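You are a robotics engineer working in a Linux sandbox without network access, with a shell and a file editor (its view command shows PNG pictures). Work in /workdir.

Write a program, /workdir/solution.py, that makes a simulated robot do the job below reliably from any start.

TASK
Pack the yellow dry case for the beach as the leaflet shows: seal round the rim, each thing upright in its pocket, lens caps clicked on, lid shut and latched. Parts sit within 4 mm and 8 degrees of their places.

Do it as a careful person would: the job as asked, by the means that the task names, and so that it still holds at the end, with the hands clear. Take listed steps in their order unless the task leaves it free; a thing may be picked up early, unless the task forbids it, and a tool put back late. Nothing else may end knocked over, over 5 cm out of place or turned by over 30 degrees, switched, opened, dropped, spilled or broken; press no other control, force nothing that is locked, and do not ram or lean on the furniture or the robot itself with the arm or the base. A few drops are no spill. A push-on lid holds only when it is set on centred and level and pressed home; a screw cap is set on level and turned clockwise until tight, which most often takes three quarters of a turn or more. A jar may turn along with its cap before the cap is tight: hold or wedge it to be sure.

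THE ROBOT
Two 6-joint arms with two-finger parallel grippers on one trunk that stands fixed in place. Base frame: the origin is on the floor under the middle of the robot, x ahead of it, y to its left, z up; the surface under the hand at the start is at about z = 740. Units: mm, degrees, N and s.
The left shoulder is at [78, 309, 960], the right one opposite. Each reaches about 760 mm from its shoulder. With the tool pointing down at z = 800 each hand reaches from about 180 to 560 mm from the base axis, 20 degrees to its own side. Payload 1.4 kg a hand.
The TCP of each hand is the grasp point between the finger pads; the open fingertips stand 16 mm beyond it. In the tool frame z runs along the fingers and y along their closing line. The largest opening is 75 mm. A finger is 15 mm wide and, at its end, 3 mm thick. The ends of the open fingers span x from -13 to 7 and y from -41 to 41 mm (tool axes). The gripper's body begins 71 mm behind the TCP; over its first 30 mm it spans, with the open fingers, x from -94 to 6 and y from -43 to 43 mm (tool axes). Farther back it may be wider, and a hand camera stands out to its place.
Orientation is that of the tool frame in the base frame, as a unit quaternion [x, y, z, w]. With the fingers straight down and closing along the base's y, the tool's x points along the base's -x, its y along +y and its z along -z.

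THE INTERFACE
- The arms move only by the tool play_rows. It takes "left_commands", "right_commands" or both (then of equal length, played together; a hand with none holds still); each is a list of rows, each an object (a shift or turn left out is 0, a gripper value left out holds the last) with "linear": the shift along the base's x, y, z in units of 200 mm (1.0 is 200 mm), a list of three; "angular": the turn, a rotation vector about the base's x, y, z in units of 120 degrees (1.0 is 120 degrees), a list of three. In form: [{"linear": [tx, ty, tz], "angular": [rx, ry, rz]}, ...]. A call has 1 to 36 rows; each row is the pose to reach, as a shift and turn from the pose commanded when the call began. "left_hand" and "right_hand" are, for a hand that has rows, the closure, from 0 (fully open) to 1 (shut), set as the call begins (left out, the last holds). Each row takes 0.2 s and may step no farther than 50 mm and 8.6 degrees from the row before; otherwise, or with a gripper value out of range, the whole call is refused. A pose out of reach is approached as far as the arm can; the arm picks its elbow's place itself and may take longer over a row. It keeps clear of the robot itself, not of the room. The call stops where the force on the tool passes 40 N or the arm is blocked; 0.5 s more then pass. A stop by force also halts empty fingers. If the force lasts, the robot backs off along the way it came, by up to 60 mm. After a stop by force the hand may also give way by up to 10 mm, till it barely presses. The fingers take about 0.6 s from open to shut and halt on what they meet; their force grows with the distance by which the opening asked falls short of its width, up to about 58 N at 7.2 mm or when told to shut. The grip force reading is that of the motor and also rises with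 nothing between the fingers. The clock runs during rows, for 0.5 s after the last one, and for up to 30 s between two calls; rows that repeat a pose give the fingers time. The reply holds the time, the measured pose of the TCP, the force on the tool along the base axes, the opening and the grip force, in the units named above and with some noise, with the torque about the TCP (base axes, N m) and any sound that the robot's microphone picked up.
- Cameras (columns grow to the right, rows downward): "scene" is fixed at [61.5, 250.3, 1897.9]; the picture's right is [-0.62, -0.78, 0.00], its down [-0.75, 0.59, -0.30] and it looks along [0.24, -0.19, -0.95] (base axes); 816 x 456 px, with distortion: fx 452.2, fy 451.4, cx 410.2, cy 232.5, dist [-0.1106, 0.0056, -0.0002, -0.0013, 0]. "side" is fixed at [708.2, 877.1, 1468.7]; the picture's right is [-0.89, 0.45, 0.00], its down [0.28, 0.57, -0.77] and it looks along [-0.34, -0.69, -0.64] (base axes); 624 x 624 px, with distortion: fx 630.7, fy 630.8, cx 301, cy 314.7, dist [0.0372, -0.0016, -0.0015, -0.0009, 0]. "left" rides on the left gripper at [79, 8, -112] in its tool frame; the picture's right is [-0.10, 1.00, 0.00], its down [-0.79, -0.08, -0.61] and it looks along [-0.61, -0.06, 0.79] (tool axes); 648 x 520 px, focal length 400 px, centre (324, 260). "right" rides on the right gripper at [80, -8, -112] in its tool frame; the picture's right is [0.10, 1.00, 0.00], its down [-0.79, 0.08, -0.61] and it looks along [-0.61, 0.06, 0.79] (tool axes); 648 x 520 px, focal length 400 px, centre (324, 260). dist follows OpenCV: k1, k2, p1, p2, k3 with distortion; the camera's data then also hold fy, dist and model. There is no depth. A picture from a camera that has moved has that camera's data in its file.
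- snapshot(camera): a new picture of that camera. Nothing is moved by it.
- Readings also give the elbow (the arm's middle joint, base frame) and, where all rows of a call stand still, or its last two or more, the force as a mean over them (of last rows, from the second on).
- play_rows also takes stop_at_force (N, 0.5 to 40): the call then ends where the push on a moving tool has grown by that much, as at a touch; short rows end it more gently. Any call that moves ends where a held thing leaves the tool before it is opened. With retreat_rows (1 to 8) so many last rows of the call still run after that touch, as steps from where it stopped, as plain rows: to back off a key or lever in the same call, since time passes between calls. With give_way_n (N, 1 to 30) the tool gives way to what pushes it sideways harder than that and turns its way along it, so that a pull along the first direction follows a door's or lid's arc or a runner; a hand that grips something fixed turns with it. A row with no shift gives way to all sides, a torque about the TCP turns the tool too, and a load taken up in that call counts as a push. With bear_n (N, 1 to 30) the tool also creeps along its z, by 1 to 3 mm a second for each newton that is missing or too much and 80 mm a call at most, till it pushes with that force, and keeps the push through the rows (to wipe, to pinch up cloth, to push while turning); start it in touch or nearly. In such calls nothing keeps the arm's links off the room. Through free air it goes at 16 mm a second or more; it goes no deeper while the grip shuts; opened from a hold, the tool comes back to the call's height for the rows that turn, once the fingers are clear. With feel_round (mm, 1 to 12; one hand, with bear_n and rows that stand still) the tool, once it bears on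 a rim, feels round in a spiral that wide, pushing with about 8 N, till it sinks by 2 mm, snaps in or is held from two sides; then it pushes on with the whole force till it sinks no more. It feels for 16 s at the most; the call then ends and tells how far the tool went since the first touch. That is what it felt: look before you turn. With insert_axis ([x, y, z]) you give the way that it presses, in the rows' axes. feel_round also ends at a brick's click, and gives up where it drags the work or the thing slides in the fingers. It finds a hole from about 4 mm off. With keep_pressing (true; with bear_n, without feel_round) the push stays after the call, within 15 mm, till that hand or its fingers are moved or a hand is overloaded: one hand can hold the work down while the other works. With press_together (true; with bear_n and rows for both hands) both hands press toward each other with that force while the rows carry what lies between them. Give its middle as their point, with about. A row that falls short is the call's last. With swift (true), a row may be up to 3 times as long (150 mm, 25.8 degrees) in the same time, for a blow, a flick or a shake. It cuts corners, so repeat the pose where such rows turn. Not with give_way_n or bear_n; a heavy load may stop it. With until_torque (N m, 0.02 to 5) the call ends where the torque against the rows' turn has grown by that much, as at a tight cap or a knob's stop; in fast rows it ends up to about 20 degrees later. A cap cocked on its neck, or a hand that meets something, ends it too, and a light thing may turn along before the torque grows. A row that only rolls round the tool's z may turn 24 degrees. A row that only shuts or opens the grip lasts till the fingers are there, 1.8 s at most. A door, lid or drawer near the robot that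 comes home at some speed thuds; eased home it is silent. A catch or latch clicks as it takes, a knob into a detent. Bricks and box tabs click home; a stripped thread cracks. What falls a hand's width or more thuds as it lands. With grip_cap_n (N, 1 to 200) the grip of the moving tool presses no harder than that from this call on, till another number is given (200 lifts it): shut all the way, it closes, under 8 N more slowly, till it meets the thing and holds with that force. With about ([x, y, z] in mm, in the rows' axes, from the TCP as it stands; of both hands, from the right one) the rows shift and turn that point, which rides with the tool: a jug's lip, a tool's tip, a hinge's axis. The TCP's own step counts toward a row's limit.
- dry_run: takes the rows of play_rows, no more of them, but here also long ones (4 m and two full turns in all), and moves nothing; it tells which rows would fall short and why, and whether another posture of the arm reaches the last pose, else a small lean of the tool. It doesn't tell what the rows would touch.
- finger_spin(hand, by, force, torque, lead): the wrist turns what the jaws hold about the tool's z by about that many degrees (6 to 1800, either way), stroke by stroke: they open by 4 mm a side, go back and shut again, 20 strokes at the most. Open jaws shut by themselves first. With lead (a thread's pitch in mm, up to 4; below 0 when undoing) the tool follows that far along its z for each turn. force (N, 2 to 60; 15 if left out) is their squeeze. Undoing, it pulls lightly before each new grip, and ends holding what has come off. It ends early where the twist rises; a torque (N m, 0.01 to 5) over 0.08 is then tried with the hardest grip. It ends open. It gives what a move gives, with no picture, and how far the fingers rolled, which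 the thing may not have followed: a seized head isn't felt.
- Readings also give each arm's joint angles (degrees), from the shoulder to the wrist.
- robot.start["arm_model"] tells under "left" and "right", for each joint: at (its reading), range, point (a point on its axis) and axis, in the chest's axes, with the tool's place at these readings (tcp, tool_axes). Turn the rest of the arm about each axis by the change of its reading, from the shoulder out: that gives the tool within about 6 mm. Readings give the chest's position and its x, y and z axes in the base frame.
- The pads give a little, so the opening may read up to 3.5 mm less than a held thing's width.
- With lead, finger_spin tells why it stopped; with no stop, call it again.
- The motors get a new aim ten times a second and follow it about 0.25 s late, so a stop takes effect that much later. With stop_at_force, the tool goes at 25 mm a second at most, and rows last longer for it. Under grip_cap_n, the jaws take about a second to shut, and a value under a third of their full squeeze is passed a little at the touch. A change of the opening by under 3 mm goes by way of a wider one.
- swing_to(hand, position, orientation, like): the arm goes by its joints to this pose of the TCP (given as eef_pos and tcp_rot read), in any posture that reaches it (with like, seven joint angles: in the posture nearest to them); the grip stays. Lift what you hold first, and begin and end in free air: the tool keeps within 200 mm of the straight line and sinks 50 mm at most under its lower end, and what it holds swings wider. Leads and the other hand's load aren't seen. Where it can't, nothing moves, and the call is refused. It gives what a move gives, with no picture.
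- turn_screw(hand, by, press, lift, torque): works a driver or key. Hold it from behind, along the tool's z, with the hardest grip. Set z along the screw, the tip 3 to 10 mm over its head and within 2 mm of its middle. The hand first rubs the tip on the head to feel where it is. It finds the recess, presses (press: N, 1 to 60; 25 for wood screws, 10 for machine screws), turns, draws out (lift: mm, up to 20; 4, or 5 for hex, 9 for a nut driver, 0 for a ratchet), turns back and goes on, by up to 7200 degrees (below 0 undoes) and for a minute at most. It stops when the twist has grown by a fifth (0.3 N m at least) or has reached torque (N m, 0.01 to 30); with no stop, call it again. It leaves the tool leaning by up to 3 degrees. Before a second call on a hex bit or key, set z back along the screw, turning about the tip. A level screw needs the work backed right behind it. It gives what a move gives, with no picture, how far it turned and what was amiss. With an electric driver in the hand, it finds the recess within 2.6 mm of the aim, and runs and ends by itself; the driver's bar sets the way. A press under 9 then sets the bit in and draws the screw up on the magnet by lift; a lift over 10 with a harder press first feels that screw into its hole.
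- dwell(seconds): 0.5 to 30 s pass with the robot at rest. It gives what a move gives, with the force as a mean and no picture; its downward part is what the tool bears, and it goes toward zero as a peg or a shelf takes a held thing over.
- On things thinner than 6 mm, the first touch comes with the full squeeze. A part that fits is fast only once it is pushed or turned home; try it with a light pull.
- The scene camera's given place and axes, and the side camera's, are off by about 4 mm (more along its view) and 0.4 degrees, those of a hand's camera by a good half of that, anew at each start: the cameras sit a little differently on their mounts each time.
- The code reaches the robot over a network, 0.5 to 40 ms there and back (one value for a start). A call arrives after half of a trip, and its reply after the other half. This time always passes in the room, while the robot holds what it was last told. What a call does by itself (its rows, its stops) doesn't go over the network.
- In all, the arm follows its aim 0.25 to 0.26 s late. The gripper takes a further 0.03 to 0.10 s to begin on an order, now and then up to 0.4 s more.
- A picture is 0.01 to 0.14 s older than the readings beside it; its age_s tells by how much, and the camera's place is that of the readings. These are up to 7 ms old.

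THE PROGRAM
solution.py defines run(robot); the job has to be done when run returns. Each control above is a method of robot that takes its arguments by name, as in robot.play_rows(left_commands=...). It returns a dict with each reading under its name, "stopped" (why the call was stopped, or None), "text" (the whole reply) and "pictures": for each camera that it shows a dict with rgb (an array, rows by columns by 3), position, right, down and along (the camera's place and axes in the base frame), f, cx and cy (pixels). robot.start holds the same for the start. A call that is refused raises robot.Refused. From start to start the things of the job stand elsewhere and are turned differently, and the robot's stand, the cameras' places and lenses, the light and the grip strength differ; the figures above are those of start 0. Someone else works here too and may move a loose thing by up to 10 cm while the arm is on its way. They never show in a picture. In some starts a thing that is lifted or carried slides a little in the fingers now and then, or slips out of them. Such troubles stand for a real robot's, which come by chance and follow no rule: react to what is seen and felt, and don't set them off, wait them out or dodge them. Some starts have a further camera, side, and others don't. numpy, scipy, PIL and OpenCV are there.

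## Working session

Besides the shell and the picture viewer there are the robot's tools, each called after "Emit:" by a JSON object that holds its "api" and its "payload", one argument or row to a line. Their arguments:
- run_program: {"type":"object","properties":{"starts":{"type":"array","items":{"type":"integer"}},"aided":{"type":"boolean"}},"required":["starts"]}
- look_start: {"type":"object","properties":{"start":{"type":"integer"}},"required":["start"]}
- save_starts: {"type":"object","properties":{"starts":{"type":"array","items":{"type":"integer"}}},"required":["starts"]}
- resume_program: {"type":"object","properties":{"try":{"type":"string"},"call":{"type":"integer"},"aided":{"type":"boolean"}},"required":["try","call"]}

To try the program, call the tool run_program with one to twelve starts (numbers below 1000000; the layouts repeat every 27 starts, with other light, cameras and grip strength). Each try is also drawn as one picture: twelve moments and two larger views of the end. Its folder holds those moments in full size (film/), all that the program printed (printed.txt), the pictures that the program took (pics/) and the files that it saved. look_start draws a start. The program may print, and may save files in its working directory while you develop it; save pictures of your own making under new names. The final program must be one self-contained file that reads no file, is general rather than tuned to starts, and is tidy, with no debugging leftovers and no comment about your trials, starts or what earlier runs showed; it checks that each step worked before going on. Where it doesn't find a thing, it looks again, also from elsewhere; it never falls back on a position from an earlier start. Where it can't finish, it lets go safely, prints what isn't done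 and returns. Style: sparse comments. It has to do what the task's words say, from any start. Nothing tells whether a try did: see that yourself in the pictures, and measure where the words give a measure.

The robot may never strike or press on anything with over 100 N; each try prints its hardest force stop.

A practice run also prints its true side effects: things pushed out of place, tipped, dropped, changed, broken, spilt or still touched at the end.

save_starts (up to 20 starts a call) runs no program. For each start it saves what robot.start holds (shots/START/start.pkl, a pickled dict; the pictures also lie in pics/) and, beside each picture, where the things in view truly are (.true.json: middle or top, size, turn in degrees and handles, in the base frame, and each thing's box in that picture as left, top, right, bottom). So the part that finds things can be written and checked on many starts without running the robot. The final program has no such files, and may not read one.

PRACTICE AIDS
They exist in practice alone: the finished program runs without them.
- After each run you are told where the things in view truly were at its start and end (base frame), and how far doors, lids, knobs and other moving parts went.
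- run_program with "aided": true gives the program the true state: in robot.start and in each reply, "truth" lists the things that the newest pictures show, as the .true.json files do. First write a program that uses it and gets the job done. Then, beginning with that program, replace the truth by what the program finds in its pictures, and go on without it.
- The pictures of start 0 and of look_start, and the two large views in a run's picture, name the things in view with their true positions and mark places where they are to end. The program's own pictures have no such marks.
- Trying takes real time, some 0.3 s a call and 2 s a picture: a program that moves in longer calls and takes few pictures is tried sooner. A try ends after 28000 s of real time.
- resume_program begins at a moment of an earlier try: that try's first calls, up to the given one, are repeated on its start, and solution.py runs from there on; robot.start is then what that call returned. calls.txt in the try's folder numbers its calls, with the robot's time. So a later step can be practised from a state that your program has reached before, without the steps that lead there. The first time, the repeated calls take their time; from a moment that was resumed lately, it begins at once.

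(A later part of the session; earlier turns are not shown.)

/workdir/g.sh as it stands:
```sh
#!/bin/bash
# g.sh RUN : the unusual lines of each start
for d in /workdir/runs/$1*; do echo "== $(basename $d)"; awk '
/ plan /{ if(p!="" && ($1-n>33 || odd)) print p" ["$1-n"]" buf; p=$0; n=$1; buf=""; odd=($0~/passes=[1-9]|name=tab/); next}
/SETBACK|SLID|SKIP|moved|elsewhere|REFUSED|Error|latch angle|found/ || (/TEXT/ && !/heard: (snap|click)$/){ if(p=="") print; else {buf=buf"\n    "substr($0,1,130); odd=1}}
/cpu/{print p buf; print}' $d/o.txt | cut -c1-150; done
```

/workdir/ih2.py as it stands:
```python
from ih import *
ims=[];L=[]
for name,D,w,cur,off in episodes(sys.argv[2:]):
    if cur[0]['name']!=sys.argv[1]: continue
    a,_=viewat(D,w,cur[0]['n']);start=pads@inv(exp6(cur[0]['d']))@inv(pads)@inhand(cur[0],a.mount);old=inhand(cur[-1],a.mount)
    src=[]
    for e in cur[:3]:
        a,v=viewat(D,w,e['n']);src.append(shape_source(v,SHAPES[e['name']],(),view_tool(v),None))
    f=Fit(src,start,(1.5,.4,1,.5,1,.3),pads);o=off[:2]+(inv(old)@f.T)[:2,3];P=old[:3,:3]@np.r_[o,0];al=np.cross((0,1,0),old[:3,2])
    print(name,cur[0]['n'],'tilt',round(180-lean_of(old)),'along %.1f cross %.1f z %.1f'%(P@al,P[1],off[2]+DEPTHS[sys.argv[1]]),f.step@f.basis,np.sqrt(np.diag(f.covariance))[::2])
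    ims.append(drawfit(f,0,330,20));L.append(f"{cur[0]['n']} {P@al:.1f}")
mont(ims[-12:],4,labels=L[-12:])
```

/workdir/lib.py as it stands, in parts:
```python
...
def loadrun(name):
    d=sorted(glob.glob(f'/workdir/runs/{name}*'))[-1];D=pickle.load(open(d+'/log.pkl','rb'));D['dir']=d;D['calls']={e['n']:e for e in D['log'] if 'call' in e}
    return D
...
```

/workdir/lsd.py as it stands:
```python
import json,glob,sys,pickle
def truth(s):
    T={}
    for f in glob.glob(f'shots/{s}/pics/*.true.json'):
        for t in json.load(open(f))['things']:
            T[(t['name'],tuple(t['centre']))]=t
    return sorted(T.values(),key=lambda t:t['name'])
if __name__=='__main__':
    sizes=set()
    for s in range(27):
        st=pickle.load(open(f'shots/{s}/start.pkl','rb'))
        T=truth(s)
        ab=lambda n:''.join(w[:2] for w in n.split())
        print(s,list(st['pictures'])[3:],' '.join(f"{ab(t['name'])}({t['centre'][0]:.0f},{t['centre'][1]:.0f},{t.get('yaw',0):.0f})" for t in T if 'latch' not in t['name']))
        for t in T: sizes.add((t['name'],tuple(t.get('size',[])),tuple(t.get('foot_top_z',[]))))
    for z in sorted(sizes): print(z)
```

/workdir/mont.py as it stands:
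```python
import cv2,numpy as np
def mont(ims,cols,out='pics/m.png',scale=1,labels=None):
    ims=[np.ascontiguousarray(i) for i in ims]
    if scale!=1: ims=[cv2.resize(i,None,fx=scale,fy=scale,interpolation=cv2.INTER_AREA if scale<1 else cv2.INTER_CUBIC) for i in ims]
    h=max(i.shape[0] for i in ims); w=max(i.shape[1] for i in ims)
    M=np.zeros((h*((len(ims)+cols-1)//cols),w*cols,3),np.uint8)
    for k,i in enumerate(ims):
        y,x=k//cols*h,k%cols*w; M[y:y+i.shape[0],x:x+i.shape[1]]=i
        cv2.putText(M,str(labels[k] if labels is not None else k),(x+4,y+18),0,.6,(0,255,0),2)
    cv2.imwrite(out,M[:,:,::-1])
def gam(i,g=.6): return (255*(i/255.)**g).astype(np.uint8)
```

Emit:
{"api": "run_program", "payload": {
  "starts": [19,6,7,8,11,12],
  "aided": true
}}

```text
start 19: the program ran to its end; ended at 1460 s after 653 calls; force stops 0; side effects: none; picture: runs/024_start19/film.png
truly, at the start (base frame, mm): dry case middle [454.0, 207.0, 766.0], turned -59.0 degrees; wide lens middle [163.0, 731.0, 767.0], turned 173.0 degrees; macro lens middle [243.0, 617.0, 771.0], turned -176.0 degrees; spare phone middle [522.0, -105.0, 779.0], turned -93.0 degrees; camera card middle [474.0, -62.0, 762.0], turned -93.0 degrees; orange power bank middle [358.0, -143.0, 769.0], turned -136.0 degrees; spare battery middle [312.0, -67.0, 766.0], turned -179.0 degrees; spare battery middle [191.0, 1.0, 766.0], turned -148.0 degrees; spare battery middle [249.0, 108.0, 766.0], turned -79.0 degrees; pocket card reader middle [262.0, 42.0, 763.0], turned -26.0 degrees; silica gel canister middle [184.0, 70.0, 763.0], turned -7.0 degrees; case seal middle [542.0, 554.0, 746.0], turned 16.0 degrees; large lens cap middle [232.0, 433.0, 746.0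], turned -88.0 degrees; small lens cap middle [248.0, 237.0, 746.0], turned 166.0 degrees; left dry case latch middle [311.0, 202.0, 769.0], turned to 65.0 degrees (shut 0.0, open 65.0); right dry case latch middle [381.0, 85.0, 769.0], turned to 65.0 degrees (shut 0.0, open 65.0)
truly, at the end (base frame, mm): dry case middle [454.0, 207.0, 766.0], turned -59.0 degrees; wide lens middle [446.0, 300.0, 779.0], turned 130.0 degrees; macro lens middle [375.0, 259.0, 783.0], turned 126.0 degrees; spare phone middle [522.0, 204.0, 785.0], turned -59.0 degrees; camera card middle [484.0, 111.0, 779.0], turned -59.0 degrees; camera card middle [457.0, 95.0, 779.0], turned -59.0 degrees; orange power bank middle [473.0, 200.0, 781.0], turned 121.0 degrees; spare battery middle [418.0, 184.0, 778.0], turned 121.0 degrees; spare battery middle [433.0, 159.0, 778.0], turned 121.0 degrees; spare battery middle [403.0, 208.0, 778.0], turned -59.0 degrees; pocket card reader middle [448.0, 131.0, 775.0], turned 122.0 degrees; silica gel canister middle [515.0, 129.0, 775.0], turned -168.0 degrees; case seal middle [454.0, 208.0, 782.0], turned -59.0 degrees; large lens cap middle [446.0, 300.0, 806.0], turned 108.0 degrees; small lens cap middle [375.0, 259.0, 814.0], turned 63.0 degrees; left dry case latch middle [329.0, 212.0, 787.0], turned to 0.0 degrees (shut 0.0, open 65.0)
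truly, parts that move: left dry case latch turns from 0 (shut) to 65 (open) degrees: 65 at the start, -0 to 65 on the way, 0 at the end; right dry case latch turns from 0 (shut) to 65 (open) degrees: 65 at the start, 0 to 65 on the way, 0 at the end; dry case lid turns from 0 (shut) to 122 (open) degrees: 122 at the start, -0 to 122 on the way, -0 at the end
done

start 6: the program ran to its end; ended at 1608 s after 597 calls; force stops 0; side effects: none; picture: runs/024_start6/film.png
truly, at the start (base frame, mm): dry case middle [442.0, 109.0, 766.0], turned -94.0 degrees; wide lens middle [267.0, 645.0, 767.0], turned 23.0 degrees; macro lens middle [297.0, 331.0, 771.0], turned 109.0 degrees; spare phone middle [547.0, -208.0, 779.0], turned -65.0 degrees; camera card middle [484.0, -193.0, 762.0], turned -65.0 degrees; camera card middle [518.0, -266.0, 762.0], turned -65.0 degrees; orange power bank middle [247.0, 27.0, 769.0], turned -67.0 degrees; spare battery middle [299.0, -119.0, 766.0], turned -174.0 degrees; spare battery middle [241.0, -236.0, 766.0], turned -15.0 degrees; spare battery middle [361.0, -80.0, 766.0], turned 55.0 degrees; pocket card reader middle [457.0, -369.0, 763.0], turned 14.0 degrees; silica gel canister middle [335.0, -327.0, 763.0], turned -103.0 degrees; case seal middle [589.0, 412.0, 746.0], turned -17.0 degrees; large lens cap middle [296.0, 452.0, 746.0], turned 124.0 degrees; small lens cap middle [236.0, 248.0, 746.0], turned -74.0 degrees; left dry case latch middle [321.0, 185.0, 769.0], turned to 65.0 degrees (shut 0.0, open 65.0)
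truly, at the end (base frame, mm): dry case middle [442.0, 109.0, 766.0], turned -94.0 degrees; wide lens middle [488.0, 190.0, 779.0], turned 20.0 degrees; macro lens middle [408.0, 196.0, 783.0], turned 16.0 degrees; spare phone middle [495.0, 67.0, 785.0], turned -94.0 degrees; camera card middle [411.0, 13.0, 779.0], turned -94.0 degrees; camera card middle [380.0, 15.0, 779.0], turned -94.0 degrees; orange power bank middle [452.0, 92.0, 781.0], turned -94.0 degrees; spare battery middle [400.0, 140.0, 778.0], turned -94.0 degrees; spare battery middle [227.0, -180.0, 749.0], turned 116.0 degrees; spare battery middle [399.0, 111.0, 778.0], turned -94.0 degrees; pocket card reader middle [394.0, 50.0, 775.0], turned 86.0 degrees; silica gel canister middle [447.0, 11.0, 775.0], turned -166.0 degrees; case seal middle [443.0, 109.0, 782.0], turned -94.0 degrees; large lens cap middle [488.0, 190.0, 806.0], turned 61.0 degrees; small lens cap middle [408.0, 196.0, 814.0], turned -151.0 degrees; left dry case latch middle [342.0, 184.0, 787.0], turned to 0.0 degrees (shut 0.0, open 65.0)
truly, parts that move: left dry case latch turns from 0 (shut) to 65 (open) degrees: 65 at the start, -0 to 65 on the way, 0 at the end; right dry case latch turns from 0 (shut) to 65 (open) degrees: 65 at the start, 0 to 65 on the way, 0 at the end; dry case lid turns from 0 (shut) to 122 (open) degrees: 122 at the start, -0 to 122 on the way, -0 at the end
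SKIP the battery is not to be found
done

start 7: the program ran to its end; ended at 1130 s after 545 calls; force stops 0; side effects: none; picture: runs/024_start7/film.png
truly, at the start (base frame, mm): dry case middle [520.0, 103.0, 766.0], turned -104.0 degrees; wide lens middle [321.0, 609.0, 767.0], turned 27.0 degrees; macro lens middle [332.0, 335.0, 771.0], turned 11.0 degrees; spare phone middle [546.0, -272.0, 779.0], turned -105.0 degrees; camera card middle [508.0, -220.0, 762.0], turned -105.0 degrees; camera card middle [487.0, -298.0, 762.0], turned -105.0 degrees; orange power bank middle [363.0, -104.0, 769.0], turned -21.0 degrees; spare battery middle [375.0, -304.0, 766.0], turned 54.0 degrees; spare battery middle [327.0, -406.0, 766.0], turned 107.0 degrees; spare battery middle [640.0, -134.0, 766.0], turned 0.0 degrees; pocket card reader middle [492.0, -95.0, 763.0], turned 59.0 degrees; silica gel canister middle [373.0, -185.0, 763.0], turned -21.0 degrees; case seal middle [640.0, 503.0, 746.0], turned -30.0 degrees; large lens cap middle [408.0, 519.0, 746.0], turned -91.0 degrees; small lens cap middle [298.0, 190.0, 746.0], turned 167.0 degrees; left dry case latch middle [415.0, 200.0, 769.0], turned to 65.0 degrees (shut 0.0, open 65.0)
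truly, at the end (base frame, mm): dry case middle [521.0, 103.0, 766.0], turned -104.0 degrees; wide lens middle [578.0, 175.0, 779.0], turned 14.0 degrees; macro lens middle [501.0, 193.0, 783.0], turned -91.0 degrees; spare phone middle [566.0, 53.0, 785.0], turned -104.0 degrees; camera card middle [474.0, 14.0, 779.0], turned -104.0 degrees; camera card middle [443.0, 22.0, 779.0], turned -104.0 degrees; orange power bank middle [528.0, 85.0, 781.0], turned -104.0 degrees; spare battery middle [471.0, 84.0, 778.0], turned 76.0 degrees; spare battery middle [478.0, 112.0, 778.0], turned -104.0 degrees; spare battery middle [485.0, 140.0, 778.0], turned 75.0 degrees; pocket card reader middle [464.0, 53.0, 775.0], turned 76.0 degrees; silica gel canister middle [509.0, 5.0, 775.0], turned 12.0 degrees; case seal middle [522.0, 103.0, 782.0], turned -104.0 degrees; large lens cap middle [578.0, 175.0, 806.0], turned -118.0 degrees; small lens cap middle [501.0, 193.0, 814.0], turned 155.0 degrees; left dry case latch middle [436.0, 194.0, 787.0], turned to 0.0 degrees (shut 0.0, open 65.0)
truly, parts that move: left dry case latch turns from 0 (shut) to 65 (open) degrees: 65 at the start, 0 to 65 on the way, 0 at the end; right dry case latch turns from 0 (shut) to 65 (open) degrees: 65 at the start, -0 to 65 on the way, 0 at the end; dry case lid turns from 0 (shut) to 122 (open) degrees: 122 at the start, -0 to 122 on the way, -0 at the end
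done

start 8: the program ran to its end; ended at 1078 s after 511 calls; force stops 0; side effects: none; picture: runs/024_start8/film.png
truly, at the start (base frame, mm): dry case middle [435.0, 107.0, 766.0], turned -90.0 degrees; wide lens middle [249.0, 626.0, 767.0], turned 145.0 degrees; macro lens middle [273.0, 244.0, 771.0], turned -6.0 degrees; spare phone middle [514.0, -232.0, 779.0], turned -93.0 degrees; camera card middle [466.0, -189.0, 762.0], turned -93.0 degrees; camera card middle [462.0, -269.0, 762.0], turned -93.0 degrees; orange power bank middle [315.0, -202.0, 769.0], turned -151.0 degrees; spare battery middle [590.0, -91.0, 766.0], turned 41.0 degrees; spare battery middle [295.0, 4.0, 766.0], turned 15.0 degrees; spare battery middle [307.0, -74.0, 766.0], turned 20.0 degrees; pocket card reader middle [429.0, -348.0, 763.0], turned -82.0 degrees; silica gel canister middle [407.0, -250.0, 763.0], turned 173.0 degrees; case seal middle [484.0, 395.0, 746.0], turned 0.0 degrees; large lens cap middle [269.0, 470.0, 746.0], turned -100.0 degrees; small lens cap middle [430.0, 564.0, 746.0], turned 42.0 degrees; left dry case latch middle [310.0, 175.0, 769.0], turned to 65.0 degrees (shut 0.0, open 65.0)
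truly, at the end (base frame, mm): dry case middle [434.0, 107.0, 766.0], turned -90.0 degrees; wide lens middle [475.0, 191.0, 779.0], turned 116.0 degrees; macro lens middle [394.0, 190.0, 783.0], turned -95.0 degrees; spare phone middle [490.0, 69.0, 785.0], turned -90.0 degrees; camera card middle [411.0, 10.0, 779.0], turned -90.0 degrees; camera card middle [377.0, 10.0, 779.0], turned -90.0 degrees; orange power bank middle [447.0, 91.0, 781.0], turned -90.0 degrees; spare battery middle [391.0, 77.0, 778.0], turned 89.0 degrees; spare battery middle [392.0, 134.0, 778.0], turned 90.0 degrees; spare battery middle [391.0, 106.0, 778.0], turned -90.0 degrees; pocket card reader middle [391.0, 45.0, 775.0], turned -90.0 degrees; silica gel canister middle [446.0, 10.0, 775.0], turned 99.0 degrees; case seal middle [434.0, 108.0, 782.0], turned -90.0 degrees; large lens cap middle [475.0, 191.0, 806.0], turned 170.0 degrees; small lens cap middle [394.0, 190.0, 814.0], turned -166.0 degrees; left dry case latch middle [330.0, 176.0, 787.0], turned to 0.0 degrees (shut 0.0, open 65.0)
truly, parts that move: left dry case latch turns from 0 (shut) to 65 (open) degrees: 65 at the start, -0 to 65 on the way, 0 at the end; dry case lid turns from 0 (shut) to 122 (open) degrees: 122 at the start, -0 to 122 on the way, -0 at the end; right dry case latch turns from 0 (shut) to 65 (open) degrees: 65 at the start, -0 to 65 on the way, 0 at the end
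done

start 11: the program ran to its end; ended at 5847 s after 2167 calls; force stops 63, the hardest at 48 N; side effects: none; picture: runs/024_start11/film.png
truly, at the start (base frame, mm): dry case middle [405.0, 26.0, 766.0], turned -9.0 degrees; wide lens middle [273.0, 537.0, 767.0], turned 113.0 degrees; macro lens middle [269.0, 320.0, 771.0], turned 26.0 degrees; spare phone middle [517.0, -264.0, 779.0], turned -92.0 degrees; camera card middle [469.0, -222.0, 762.0], turned -92.0 degrees; camera card middle [466.0, -302.0, 762.0], turned -92.0 degrees; orange power bank middle [324.0, -407.0, 769.0], turned -39.0 degrees; spare battery middle [354.0, -177.0, 766.0], turned 102.0 degrees; spare battery middle [299.0, -262.0, 766.0], turned 66.0 degrees; spare battery middle [259.0, -313.0, 766.0], turned -51.0 degrees; pocket card reader middle [361.0, -249.0, 763.0], turned 171.0 degrees; silica gel canister middle [578.0, -345.0, 763.0], turned -134.0 degrees; case seal middle [513.0, 393.0, 746.0], turned 32.0 degrees; large lens cap middle [281.0, 397.0, 746.0], turned -97.0 degrees; small lens cap middle [250.0, 240.0, 746.0], turned 83.0 degrees; left dry case latch middle [319.0, -87.0, 769.0], turned to 65.0 degrees (shut 0.0, open 65.0)
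truly, at the end (base frame, mm): dry case middle [375.0, 6.0, 766.0], turned -21.0 degrees; wide lens middle [311.0, 73.0, 779.0], turned 95.0 degrees; macro lens middle [283.0, -2.0, 783.0], turned -13.0 degrees; spare phone middle [431.0, 45.0, 785.0], turned -21.0 degrees; camera card middle [457.0, -51.0, 779.0], turned -21.0 degrees; camera card middle [445.0, -80.0, 779.0], turned -21.0 degrees; orange power bank middle [394.0, 10.0, 781.0], turned -21.0 degrees; spare battery middle [333.0, -25.0, 778.0], turned 159.0 degrees; spare battery middle [358.0, -35.0, 785.0], turned -173.0 degrees; spare battery middle [388.0, -46.0, 778.0], turned 158.0 degrees; pocket card reader middle [416.0, -58.0, 775.0], turned -21.0 degrees; silica gel canister middle [471.0, -19.0, 775.0], turned -64.0 degrees; case seal middle [375.0, 6.0, 782.0], turned -21.0 degrees; large lens cap middle [311.0, 73.0, 806.0], turned -175.0 degrees; small lens cap middle [283.0, -2.0, 814.0], turned -180.0 degrees; left dry case latch middle [273.0, -66.0, 787.0], turned to 0.0 degrees (shut 0.0, open 65.0)
truly, parts that move: left dry case latch turns from 0 (shut) to 65 (open) degrees: 65 at the start, -0 to 65 on the way, 0 at the end; dry case lid turns from 0 (shut) to 122 (open) degrees: 122 at the start, -0 to 122 on the way, -0 at the end; right dry case latch turns from 0 (shut) to 65 (open) degrees: 65 at the start, -0 to 65 on the way, 0 at the end
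SKIP the battery does not stay in its place
done

start 12: the program ran to its end; ended at 1432 s after 652 calls; force stops 0; side effects: none; picture: runs/024_start12/film.png
truly, at the start (base frame, mm): dry case middle [510.0, 104.0, 766.0], turned -90.0 degrees; wide lens middle [456.0, 539.0, 767.0], turned 27.0 degrees; macro lens middle [426.0, 388.0, 771.0], turned -23.0 degrees; spare phone middle [665.0, -141.0, 779.0], turned -86.0 degrees; camera card middle [612.0, -105.0, 762.0], turned -86.0 degrees; camera card middle [618.0, -185.0, 762.0], turned -86.0 degrees; orange power bank middle [542.0, -336.0, 769.0], turned -23.0 degrees; spare battery middle [352.0, 126.0, 766.0], turned 68.0 degrees; spare battery middle [535.0, -160.0, 766.0], turned -38.0 degrees; spare battery middle [483.0, -99.0, 766.0], turned -60.0 degrees; pocket card reader middle [379.0, -122.0, 763.0], turned -91.0 degrees; silica gel canister middle [403.0, -312.0, 763.0], turned 32.0 degrees; case seal middle [678.0, 436.0, 746.0], turned -109.0 degrees; large lens cap middle [346.0, 298.0, 746.0], turned 160.0 degrees; small lens cap middle [432.0, 310.0, 746.0], turned 69.0 degrees; right dry case latch middle [384.0, 37.0, 769.0], turned to 65.0 degrees (shut 0.0, open 65.0)
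truly, at the end (base frame, mm): dry case middle [509.0, 105.0, 766.0], turned -91.0 degrees; wide lens middle [549.0, 188.0, 779.0], turned 178.0 degrees; macro lens middle [469.0, 189.0, 783.0], turned -112.0 degrees; spare phone middle [565.0, 67.0, 785.0], turned -91.0 degrees; camera card middle [453.0, 7.0, 779.0], turned -90.0 degrees; camera card middle [483.0, 7.0, 779.0], turned -91.0 degrees; orange power bank middle [521.0, 89.0, 781.0], turned 89.0 degrees; spare battery middle [466.0, 132.0, 778.0], turned 89.0 degrees; spare battery middle [466.0, 76.0, 778.0], turned 90.0 degrees; spare battery middle [466.0, 103.0, 778.0], turned -91.0 degrees; pocket card reader middle [466.0, 44.0, 775.0], turned -90.0 degrees; silica gel canister middle [519.0, 8.0, 775.0], turned 64.0 degrees; case seal middle [509.0, 105.0, 782.0], turned -91.0 degrees; large lens cap middle [549.0, 188.0, 806.0], turned 25.0 degrees; small lens cap middle [469.0, 189.0, 814.0], turned 114.0 degrees; left dry case latch middle [405.0, 175.0, 787.0], turned to 0.0 degrees (shut 0.0, open 65.0)
truly, parts that move: right dry case latch turns from 0 (shut) to 65 (open) degrees: 65 at the start, -0 to 65 on the way, 0 at the end; left dry case latch turns from 0 (shut) to 65 (open) degrees: 65 at the start, -0 to 65 on the way, 0 at the end; dry case lid turns from 0 (shut) to 122 (open) degrees: 122 at the start, -0 to 122 on the way, -0 at the end
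done
```

```bash
cd /workdir && for s in 19 6 7 8 12; do ./g.sh 024_start$s; done; ./g.sh 024_start11 | head -40
```

```text
== 024_start19
150 plan name=small cap hand=left cost=0.8 passes=0 tilt=5 [26]
    171 TEXT the left tool went since the first touch: [-0.8, -0.3, -0.9] | heard: snap | stopped in row 3 (left hand): it sank and be
176 plan name=power bank hand=right cost=12.9 passes=3 tilt=0 [65]
241 plan name=phone hand=left cost=4.6 passes=0 tilt=50 [30]
    265 TEXT the left tool went since the first touch: [-2.5, -6.0, -24.7] | stopped in row 3 (left hand): it sank and bears again, or
421 plan name=card hand=left cost=4.2 passes=0 tilt=40 [139]
    445 TEXT the left tool went since the first touch: [-2.6, 0.9, -1.1]
    462 TEXT the left tool went since the first touch: [0.2, 2.2, -1.0]
    478 TEXT the left tool went since the first touch: [-2.7, 1.3, -0.7]
    494 TEXT the left tool went since the first touch: [0.4, 1.4, -0.3]
    510 TEXT the left tool went since the first touch: [2.1, -2.8, -0.4]
    526 TEXT the left tool went since the first touch: [-2.1, 5.0, -1.8]
    542 TEXT the left tool went since the first touch: [-1.9, 4.3, -0.8]
    543 SETBACK why=the card does not go in
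560 plan name=card hand=right cost=7.2 passes=1 tilt=105 [45]
    597 TEXT the left tool went since the first touch: [-2.4, 0.2, -13.6] | stopped in row 3 (left hand): it sank and bears again, or 
605 plan name=lid hand=left end=0 yaw=90 tilts=[45. 40.] [19]
    619 TEXT heard: thud
638 plan name=latch hand=left end=0 yaw=-90 tilts=[-10. -17.5]
653 cpu 110
== 024_start6
145 plan name=small cap hand=left cost=0.8 passes=0 tilt=5 [29]
    167 TEXT the left tool went since the first touch: [0.5, 2.9, -5.8] | stopped in row 3 (left hand): it sank and bears again, or is
197 plan name=phone hand=left cost=6.2 passes=0 tilt=50 [61]
    219 TEXT the left tool went since the first touch: [-1.7, -3.8, 0.1]
    235 TEXT the left tool went since the first touch: [1.6, -0.4, 0.4]
    252 TEXT the left tool went since the first touch: [-0.4, -5.5, -22.3] | stopped in row 3 (left hand): it sank and bears again, or
307 plan name=battery hand=right cost=1.0 passes=0 tilt=20 [135]
    317 TEXT stopped in row 11 (right hand): the held thing left the tool; the commanded pose is now the measured one
    318 SETBACK why=the right arm was stopped on its way: stopped in row 11 (right hand): the held thing left the tool; the commanded 
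    442 SKIP why=the battery is not to be found
515 plan name=card hand=right cost=0.2 passes=0 tilt=0 [30]
    537 TEXT the right tool went since the first touch: [-0.2, -0.2, 0.1]
545 plan name=lid hand=left end=3 yaw=90 tilts=[52.5 32.5] [19]
    561 TEXT heard: thud
579 plan name=latch hand=left end=0 yaw=90 tilts=[12.5 32.5]
597 cpu 437
== 024_start7
116 plan name=large cap hand=left cost=1.2 passes=0 tilt=20 [39]
    138 TEXT the left tool went since the first touch: [0.2, -0.5, 0.5]
155 plan name=small cap hand=left cost=0.8 passes=0 tilt=5 [44]
    179 TEXT the left tool went since the first touch: [-0.3, -0.7, 0.3]
    194 TEXT the left tool went since the first touch: [-0.3, -0.7, -0.1]
249 plan name=battery hand=right cost=2.5 passes=0 tilt=45 [28]
    272 TEXT the right tool went since the first touch: [-1.6, 0.0, 0.3]
377 plan name=card hand=right cost=0.6 passes=0 tilt=20 [42]
    402 TEXT the right tool went since the first touch: [-0.2, -0.9, 0.2]
419 plan name=card hand=right cost=0.4 passes=0 tilt=15 [43]
    442 TEXT the right tool went since the first touch: [-0.2, -0.8, -0.6]
462 plan name=lid hand=left end=0 yaw=90 tilts=[72.5 40. ] [18]
    475 TEXT heard: thud
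480 plan name=latch hand=left end=0 yaw=90 tilts=[17.5 35. ] [18]
    498 latch angle=25
498 plan name=latch hand=left end=0 yaw=90 tilts=[27.5 35. ] [15]
    513 latch angle=20
527 plan name=latch hand=right end=0 yaw=-90 tilts=[-17.5 -27.5]
545 cpu 69
== 024_start8
168 plan name=power bank hand=right cost=1.2 passes=0 tilt=30 [30]
    193 TEXT the right tool went since the first touch: [0.4, -1.1, 1.0]
198 plan name=phone hand=right cost=2.1 passes=0 tilt=40 [72]
    218 TEXT the right tool went since the first touch: [0.8, 0.2, -4.1]
    234 TEXT the right tool went since the first touch: [0.0, -2.9, -15.8] | stopped in row 3 (right hand): it sank and bears again, o
    249 TEXT the right tool went since the first touch: [-0.2, -2.8, -4.2]
    264 TEXT the right tool went since the first touch: [-1.1, -6.0, -2.7]
320 plan name=battery hand=right cost=2.0 passes=0 tilt=40 [30]
    344 TEXT the right tool went since the first touch: [-0.4, -0.6, -22.8] | stopped in row 3 (right hand): it sank and bears again, 
424 plan name=card hand=right cost=0.2 passes=0 tilt=5 [32]
    448 TEXT the right tool went since the first touch: [0.3, 0.1, 0.1]
456 plan name=lid hand=left end=3 yaw=90 tilts=[50. 32.5] [19]
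    472 TEXT heard: thud
492 plan name=latch hand=left end=0 yaw=90 tilts=[12.5 32.5]
511 cpu 70
== 024_start12
138 plan name=small cap hand=left cost=0.8 passes=0 tilt=5 [27]
    160 TEXT the left tool went since the first touch: [0.3, -0.6, 0.1]
191 plan name=phone hand=right cost=23.4 passes=1 tilt=40 [36]
276 plan name=battery hand=right cost=1.4 passes=0 tilt=30 [28]
    299 TEXT the right tool went since the first touch: [0.5, -0.3, 0.0]
353 plan name=card hand=right cost=7.5 passes=0 tilt=25 [45]
    377 TEXT the right tool went since the first touch: [-0.2, -0.4, 0.2]
    393 TEXT the right tool went since the first touch: [0.5, -0.1, 0.1]
398 plan name=card hand=right cost=8.8 passes=0 tilt=40 [134]
    421 TEXT the right tool went since the first touch: [-2.2, 0.4, 0.2]
    437 TEXT the right tool went since the first touch: [-0.9, -0.7, 0.0]
    451 TEXT the right tool went since the first touch: [-0.6, -0.3, -0.1]
    467 TEXT the right tool went since the first touch: [-1.0, -2.4, -0.1]
    483 TEXT the right tool went since the first touch: [1.1, 0.3, 0.0]
    499 TEXT the right tool went since the first touch: [0.7, -0.6, 0.2]
    515 TEXT the right tool went since the first touch: [-4.8, -0.3, -1.0]
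    516 SETBACK why=the card does not go in
532 plan name=card hand=right cost=18.2 passes=1 tilt=75 [65]
597 plan name=lid hand=left end=0 yaw=90 tilts=[65. 40.] [19]
    611 TEXT heard: thud
633 plan name=latch hand=left end=0 yaw=90 tilts=[17.5 35. ]
652 cpu 111
== 024_start11
156 plan name=small cap hand=left cost=0.8 passes=0 tilt=5 [29]
    179 TEXT the left tool went since the first touch: [-1.3, -1.0, -5.5] | stopped in row 3 (left hand): it sank and bears again, or 
210 plan name=phone hand=right cost=9.2 passes=2 tilt=0 [48]
258 plan name=battery hand=right cost=0.3 passes=0 tilt=0 [28]
    281 TEXT the right tool went since the first touch: [1.0, -0.2, 0.1]
286 plan name=battery hand=right cost=0.6 passes=0 tilt=5 [201]
    297 SLID name=battery q=0.91/92
    300 SLID name=battery q=0.91/62
    305 TEXT the right tool went since the first touch: [-4.5, -0.9, -2.5]
    312 SLID name=battery q=0.85/62
    317 TEXT the right tool went since the first touch: [1.1, -0.5, 1.3]
    321 SLID name=battery q=0.99/23
    325 TEXT stopped in row 3 (right hand): the force on the tool passed its limit at 44 N (the readings are from after the stop); the
    330 TEXT the right tool went since the first touch: [-1.2, -0.2, 0.1] | stopped in row 3 (right hand): it sank and bears again, or
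    339 TEXT stopped in row 4 (right hand): the force on the tool passed its limit at 44 N (the readings are from after the stop); the
    344 TEXT the right tool went since the first touch: [1.0, 0.0, 1.2]
    348 SLID name=battery q=0.99/24
    356 TEXT the right tool went since the first touch: [-10.2, -1.5, 1.1]
    364 TEXT stopped in row 3 (right hand): the force on the tool passed its limit at 48 N (the readings are from after the stop); the
    368 TEXT stopped in row 6 (right hand): the force on the tool passed its limit at 48 N (the readings are from after the stop); the
    370 TEXT the right tool went since the first touch: [-0.2, 0.3, 0.2]
    379 TEXT stopped in row 15 (right hand): the force on the tool passed its limit at 40 N (the readings are from after the stop); th
    382 TEXT stopped in row 5 (right hand): the force on the tool passed its limit at 46 N (the readings are from after the stop); the
    384 TEXT the right tool went since the first touch: [-8.8, -8.5, -1.5]
    385 SETBACK why=the battery does not go in
518 plan name=battery hand=right cost=0.6 passes=0 tilt=5 [109]
    538 TEXT the right tool went since the first touch: [-0.6, 0.1, 0.8]
    542 SLID name=battery q=0.90/87
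    550 TEXT the right tool went since the first touch: [-0.8, 0.4, 0.8]
    562 TEXT the right tool went since the first touch: [-1.9, -0.1, 0.6]
    574 TEXT the right tool went since the first touch: [1.0, -0.9, 0.4]
    586 TEXT the right tool went since the first touch: [-1.1, -0.1, 0.6]
    598 TEXT the right tool went since the first touch: [-0.9, -0.2, 0.8]
    610 TEXT the right tool went since the first touch: [-0.8, -0.7, 0.5]
    611 SETBACK why=the battery does not go in
627 plan name=battery hand=right cost=0.6 passes=0 tilt=5 [120]
    646 TEXT the right tool went since the first touch: [-1.3, -0.3, 0.6]
    655 TEXT stopped in row 17 (right hand): the force on the tool passed its limit at 42 N (the readings are from after the stop); th
    657 TEXT stopped in row 10 (right hand): the force on the tool passed its limit at 42 N (the readings are from after the stop); th
```

```bash
cd /workdir && for d in runs/024* runs/023* runs/019*; do echo $d $(stat -c '%y' $d/o.txt | cut -c12-19) $(ls -tr $d/pics | head -1 | xargs -I{} stat -c '%y' $d/pics/{} | cut -c12-19) $(ls $d/pics/*.png | wc -l); done; ls runs/024_start7; head -5 runs/024_start7/calls.txt; cat runs/024_start7/printed.txt | head
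```

```text
runs/024_start11 22:27:26 00:00:00 405
runs/024_start12 20:38:02 00:00:00 128
runs/024_start19 20:36:50 00:00:00 133
runs/024_start6 20:40:11 00:00:00 154
runs/024_start7 20:32:19 00:00:00 107
runs/024_start8 20:31:37 00:00:00 104
runs/023_start19 19:59:41 00:00:00 79
runs/023_start2 20:06:27 00:00:00 98
runs/019_start21 18:52:17 00:00:00 116
runs/019_start3 19:08:42 00:00:00 289
runs/019_start9 19:06:38 00:00:00 248
calls.txt
film
film.png
log.pkl
o.txt
pics
printed.txt
solution.py
1 3.5 s play_rows
2 6.2 s play_rows
3 6.2 s snapshot
4 19.0 s play_rows
5 25.2 s play_rows
done
```

```bash
cd /workdir && awk '$1>=286 && $1<=350' runs/024_start11/o.txt | cut -c1-190; python3 - 024_start11 held 294 295 296 297 300 312 321 < mk.py
```

```text
286 case d=[-1.3 1.3 0.6 0.2 0.1 0.3] q=0.95/366
286 inspect name=battery qs=[61.8 77.8 84.4] high=0.7 q=0.62/65
286 ck 
286 plan name=battery hand=right cost=0.6 passes=0 tilt=5
288 spot name=battery radius=0 merit=1.48 q=0.62/95
291 at grip miss=[0.3 -0.5 -0.2 -0.2 -0.3 -0.1]
292 gripped width=35.1 slid=[0.4 -0. 0.2 0. 0. 0. ] force=50.2
295 held name=battery kept=0.72 slid=0.86 d=[-0.7 -0.1 0.5 0.2 0.5 -0.1] wide=[-1.8 3. 0.9] q=0.73/105
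297 held name=battery kept=0.7 slid=0.91 d=[-0.4 -0. 0. 0.5 0.6 -0.1] wide=[-4.1 -3.4 13.3] q=0.70/214
297 SLID name=battery q=0.91/92
297 case d=[-2. 0.6 -0.5 0.1 0.2 0.2] q=0.95/96
300 held name=battery kept=0.66 slid=0.91 d=[0. -0.1 -0. -0.1 0.1 0. ] wide=[-4.3 -10.1 8.4] q=0.81/149
300 SLID name=battery q=0.91/62
300 case d=[0. -0.2 -0.6 -0. -0. -0.2] q=0.71/47
301 over off=[-3.7 -2.1 9.4 -0.7 0.4 0.7] lead=[4.1 1.3 -8.6 0.5 -0.2 -0.4]
302 down feels=False off=[-4.8 -1.7 5.5 -1.3 0.3 1. ] lead=[5. 0.5 -14.3 1.1 -0.3 -0.7]
304 over off=[-3.8 -1. 8.4 -0.2 0.5 0.4] lead=[3.6 0.5 -5.6 0.1 -0.6 -0.4]
305 TEXT the right tool went since the first touch: [-4.5, -0.9, -2.5]
305 down feels=True off=[-10.5 1.2 8.1 1.5 -0.2 2.4] lead=[0. 0. 0. -0. -0. 0.]
309 held name=battery kept=0.66 slid=0.67 d=[0.4 0.1 -1.4 -0.1 -1.9 0. ] wide=[10.2 13. -7.4] q=0.63/95
309 case d=[0. -0.1 0. -0.1 0.1 -0.1] q=0.80/83
312 held name=battery kept=0.66 slid=0.85 d=[0.7 0.1 -2. -0.2 -2.3 0. ] wide=[-3.8 -10.7 -1.7] q=0.65/155
312 SLID name=battery q=0.85/62
312 case d=[-0. -0. -0.1 -0. -0. -0.2] q=0.67/46
313 over off=[-2.9 -3.3 12.9 -1. -0.1 0.6] lead=[-1.1 2.7 -13.8 1.6 0.5 -1.6]
314 down feels=False off=[-2.5 -2.5 2.8 -1. -0.1 0.6] lead=[-1.6 1.9 -13.2 1.5 0.6 -1.6]
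316 over off=[-2. -0.5 6.6 -0.4 -0.4 0.2] lead=[-0.1 0.4 -3.6 0.5 0.3 -0.3]
317 TEXT the right tool went since the first touch: [1.1, -0.5, 1.3]
317 down feels=True off=[-0.6 0.2 11.9 -0.9 4.1 4.2] lead=[0. 0. 0. -0. -0. 0.]
321 held name=battery kept=0.8 slid=0.99 d=[0.9 0.1 -0.7 -0. 0.9 0. ] wide=[-10.6 -11.1 10.1] q=0.79/63
321 SLID name=battery q=0.99/23
321 case d=[0.9 0.1 0.3 -0.1 -0.1 -0.2] q=0.60/115
324 held name=battery kept=0.0 slid=0.0 d=[0.1 0. 0. -0. -0. 0. ] wide=[0. 0. 0.] q=0.99/24
324 case d=[0. 2.1 -0.9 0. -0. -0.1] q=0.39/12
325 TEXT stopped in row 3 (right hand): the force on the tool passed its limit at 44 N (the readings are from after the stop); the commanded pose is now the measured one
326 over off=[0.6 0.9 23.4 -1.3 -1.3 0.6] lead=[0. 0. 0. 0. 0. -0.]
327 down feels=False off=[-0.7 0.5 20.6 -2. -1.6 0.9] lead=[1.2 0.2 -6.8 0.7 0.2 -0.3]
329 over off=[-0.7 -1.5 13.3 -1.1 0. 0.7] lead=[4.4 1.1 -7.4 1.3 -0.6 -1. ]
330 TEXT the right tool went since the first touch: [-1.2, -0.2, 0.1] | stopped in row 3 (right hand): it sank and bears again, or is held from two sides; the commanded pose is now the measu
331 down feels=True off=[-4.3 2.5 20.9 0.5 -0.9 1.7] lead=[0. 0. 0. 0. -0. -0.]
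335 held name=battery kept=0.99 slid=0.99 d=[-2.9 0. -1.4 -0. 0.3 0. ] wide=[-0. -0. 0.] q=0.99/23
335 case d=[-0.2 1. -0.1 -0. -0.1 -0.1] q=0.43/145
338 held name=battery kept=0.0 slid=0.0 d=[-2.9 0. -1.4 -0. 0.3 0. ] wide=[0. 0. 0.] q=0.99/23
338 case d=[0. 1.5 -0.8 0. -0. -0.1] q=0.51/16
339 TEXT stopped in row 4 (right hand): the force on the tool passed its limit at 44 N (the readings are from after the stop); the commanded pose is now the measured one
340 over off=[0.3 0.9 19.5 -0.9 -1.4 0.6] lead=[0. 0. 0. -0. -0. -0.]
341 down feels=False off=[-0.2 0.5 17.6 -1.5 -2.1 0.7] lead=[0.3 0.4 -7.5 0.7 0.6 -0.2]
343 over off=[0.2 -1.4 14.2 -0.2 -0.8 0.2] lead=[-1.6 -0.2 -8.6 0.6 0.9 -0.4]
344 TEXT the right tool went since the first touch: [1.0, 0.0, 1.2]
344 down feels=True off=[0.8 2.6 20.6 -2.1 -0. 3.2] lead=[0. 0. 0. -0. -0. 0.]
348 held name=battery kept=0.8 slid=0.99 d=[1.8 -0. 0.8 0. -0.2 -0. ] wide=[-4.6 -4.3 5.6] q=0.80/24
348 SLID name=battery q=0.99/24
348 case d=[-0. 1.3 0.5 -0. -0.1 -0.1] q=0.65/89
```

View /workdir/pics/m.png

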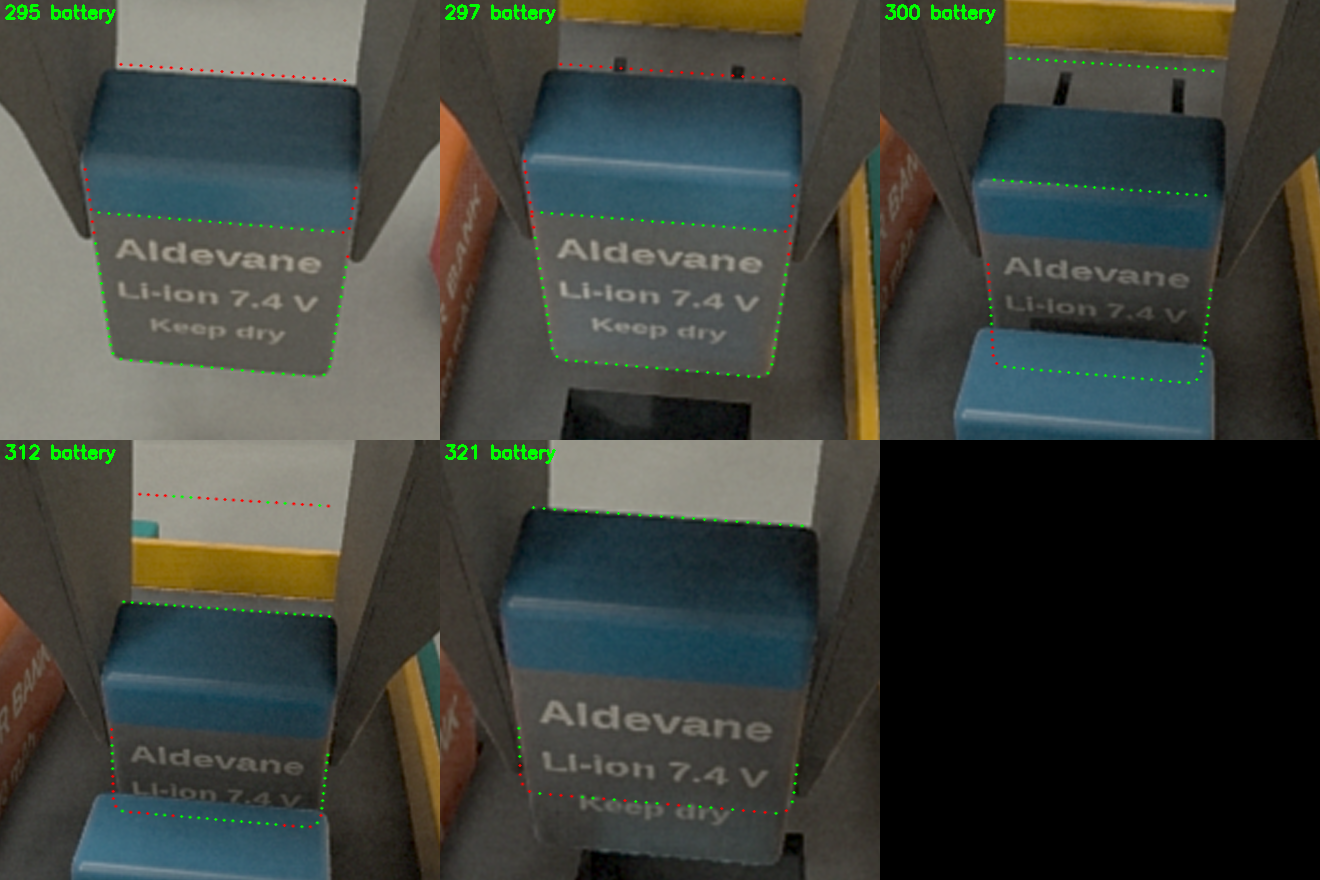

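```bash
cd /workdir && grep -c SLID runs/*/o.txt | grep -v ':0'; ls *.py; cat ih3.py 2>/dev/null || cat ih2.py; python3 - <<'E'
from lib import *
D=loadrun('024_start11')
for n in (295,296,297,301):
    r=D['calls'][n]['reply'];print(n,D['calls'][n]['call'],[t for t in r.get('truth',[]) if 'batt' in t['name']][:2])
E
```

```text
runs/015_start0/o.txt:6
runs/016_start1/o.txt:1
runs/016_start5/o.txt:2
runs/019_start9/o.txt:1
runs/024_start11/o.txt:15
armerr.py
cal.py
casedim.py
cmds.py
dims.py
ed.py
faces.py
feas.py
fitcase.py
fs.py
hf.py
ih.py
ih2.py
ih3.py
je.py
lay.py
lib.py
lsd.py
m.py
mk.py
mkw.py
mont.py
pm.py
res.py
solution.py
sv.py
t.py
t2.py
from ih import *
def battery(a,b,h,r,zb,k):
    B=block(a,b,0,h,r);c=(0.4,0.66,0.9);e=r*k
    return Shape((18,36,52),[(B,(0.42,0.42,0.43)),*[(np.vstack([block(0,b-e,zb,h-r,at=(a*s,0)),B[(B[:,2]>h-.4*r)&(B[:,0]*s>0)]]),c,(s,0,0)) for s in(-1,1)],(B[B[:,2]>h-.45*r],c,UP)])
def bank(a,b,h,r): return Shape((94,21,58),[(block(a,b,0,h,r),(1.2,.55,.27))])
def reader(a,b,h,r): return Shape((13,26,46),[(block(a,b,0,h,r),(1.2,.55,.27))])
def card(a,b,h,r): return Shape((24,2.2,32),[(block(a,b,0,h,r),(.3,.38,.66))],360)
def phone(a,b,h,r): return Shape((132,9,66),[(block(a,b,0,h,r),(.4,.58,.63))],360)
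M={'battery':(battery,[8.8,17.8,52,2,40.5,.3],[.15,.15,.3,.5,.3,.15]),'power bank':(bank,[46.8,10.35,57.6,3.6],[.3,.1,.3,.5]),'card':(card,[11.8,1,32,.5],[.2,.07,.3,.2]),'phone':(phone,[65.8,4.45,65.7,2.7],[.3,.1,.3,.4])}
nm=sys.argv[1];make,p,st=M[nm];p=np.array(p,float);EP=[]
for name,D,w,cur,off in episodes(sys.argv[2:]):
    if cur[0]['name']!=nm or norm(off[:2])>8: continue
    a,_=viewat(D,w,cur[0]['n']);start=pads@inv(exp6(cur[0]['d']))@inv(pads)@inhand(cur[0],a.mount);old=inhand(cur[-1],a.mount)
    EP.append(([viewat(D,w,e['n'])[1] for e in cur[:3]],start,old,off))
def ev(sh,show=False):
    Q=[];A=[]
    for V,start,old,off in EP:
        f=Fit([shape_source(v,sh,(),view_tool(v),None) for v in V],start,(2,.4,2,.5,1,.3),pads)
        o,wt=np.hstack([s.measure(3) for s in f.sights(f.step)]);Q.append((wt*np.exp(-.5*(o/.5)**2)).mean())
        o=off[:2]+(inv(old)@f.T)[:2,3];P=old[:3,:3]@np.r_[o,0];A.append((P@np.cross((0,1,0),old[:3,2]),P[1],(f.step@f.basis)[4]))
    A=np.array(A)
    if show: print(p,round(np.mean(Q),3),'along',A[:,0].round(1),'rms',np.sqrt((A**2).mean(0)),flush=True)
    return np.mean(Q)
ev(SHAPES[nm],True);best=ev(make(*p),True)
for rnd in range(2):
    for j in range(len(p)):
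        for sg in(1,-1):
            moved=False
            for _ in range(3):
                q=p.copy();q[j]+=sg*st[j];v=ev(make(*q))
                if v<=best+.001: break
                best,p,moved=v,q,True
            if moved: break
    ev(make(*p),True)
295 snapshot [{'name': 'spare battery', 'centre': [373.0, -13.0, 778.0], 'size': [18.0, 36.0, 52.0], 'yaw': 171.0, 'tilt': 0, 'foot_top_z': [752.0, 804.0]}, {'name': 'spare battery', 'centre': [299.0, -262.0, 808.0], 'size': [18.0, 36.0, 52.0], 'yaw': 66.0, 'tilt': 1, 'foot_top_z': [782.0, 834.0]}]
296 play_rows [{'name': 'spare battery', 'centre': [373.0, -13.0, 778.0], 'size': [18.0, 36.0, 52.0], 'yaw': 171.0, 'tilt': 0, 'foot_top_z': [752.0, 804.0]}, {'name': 'spare battery', 'centre': [401.0, -18.0, 845.0], 'size': [18.0, 36.0, 52.0], 'yaw': -9.0, 'tilt': 1, 'foot_top_z': [819.0, 871.0]}]
297 snapshot [{'name': 'spare battery', 'centre': [373.0, -13.0, 778.0], 'size': [18.0, 36.0, 52.0], 'yaw': 171.0, 'tilt': 0, 'foot_top_z': [752.0, 804.0]}, {'name': 'spare battery', 'centre': [401.0, -18.0, 845.0], 'size': [18.0, 36.0, 52.0], 'yaw': -9.0, 'tilt': 1, 'foot_top_z': [819.0, 871.0]}]
301 play_rows [{'name': 'spare battery', 'centre': [373.0, -13.0, 778.0], 'size': [18.0, 36.0, 52.0], 'yaw': 171.0, 'tilt': 0, 'foot_top_z': [752.0, 804.0]}, {'name': 'spare battery', 'centre': [397.0, -17.0, 798.0], 'size': [18.0, 36.0, 52.0], 'yaw': -7.0, 'tilt': 22, 'foot_top_z': [771.0, 826.0]}]
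```

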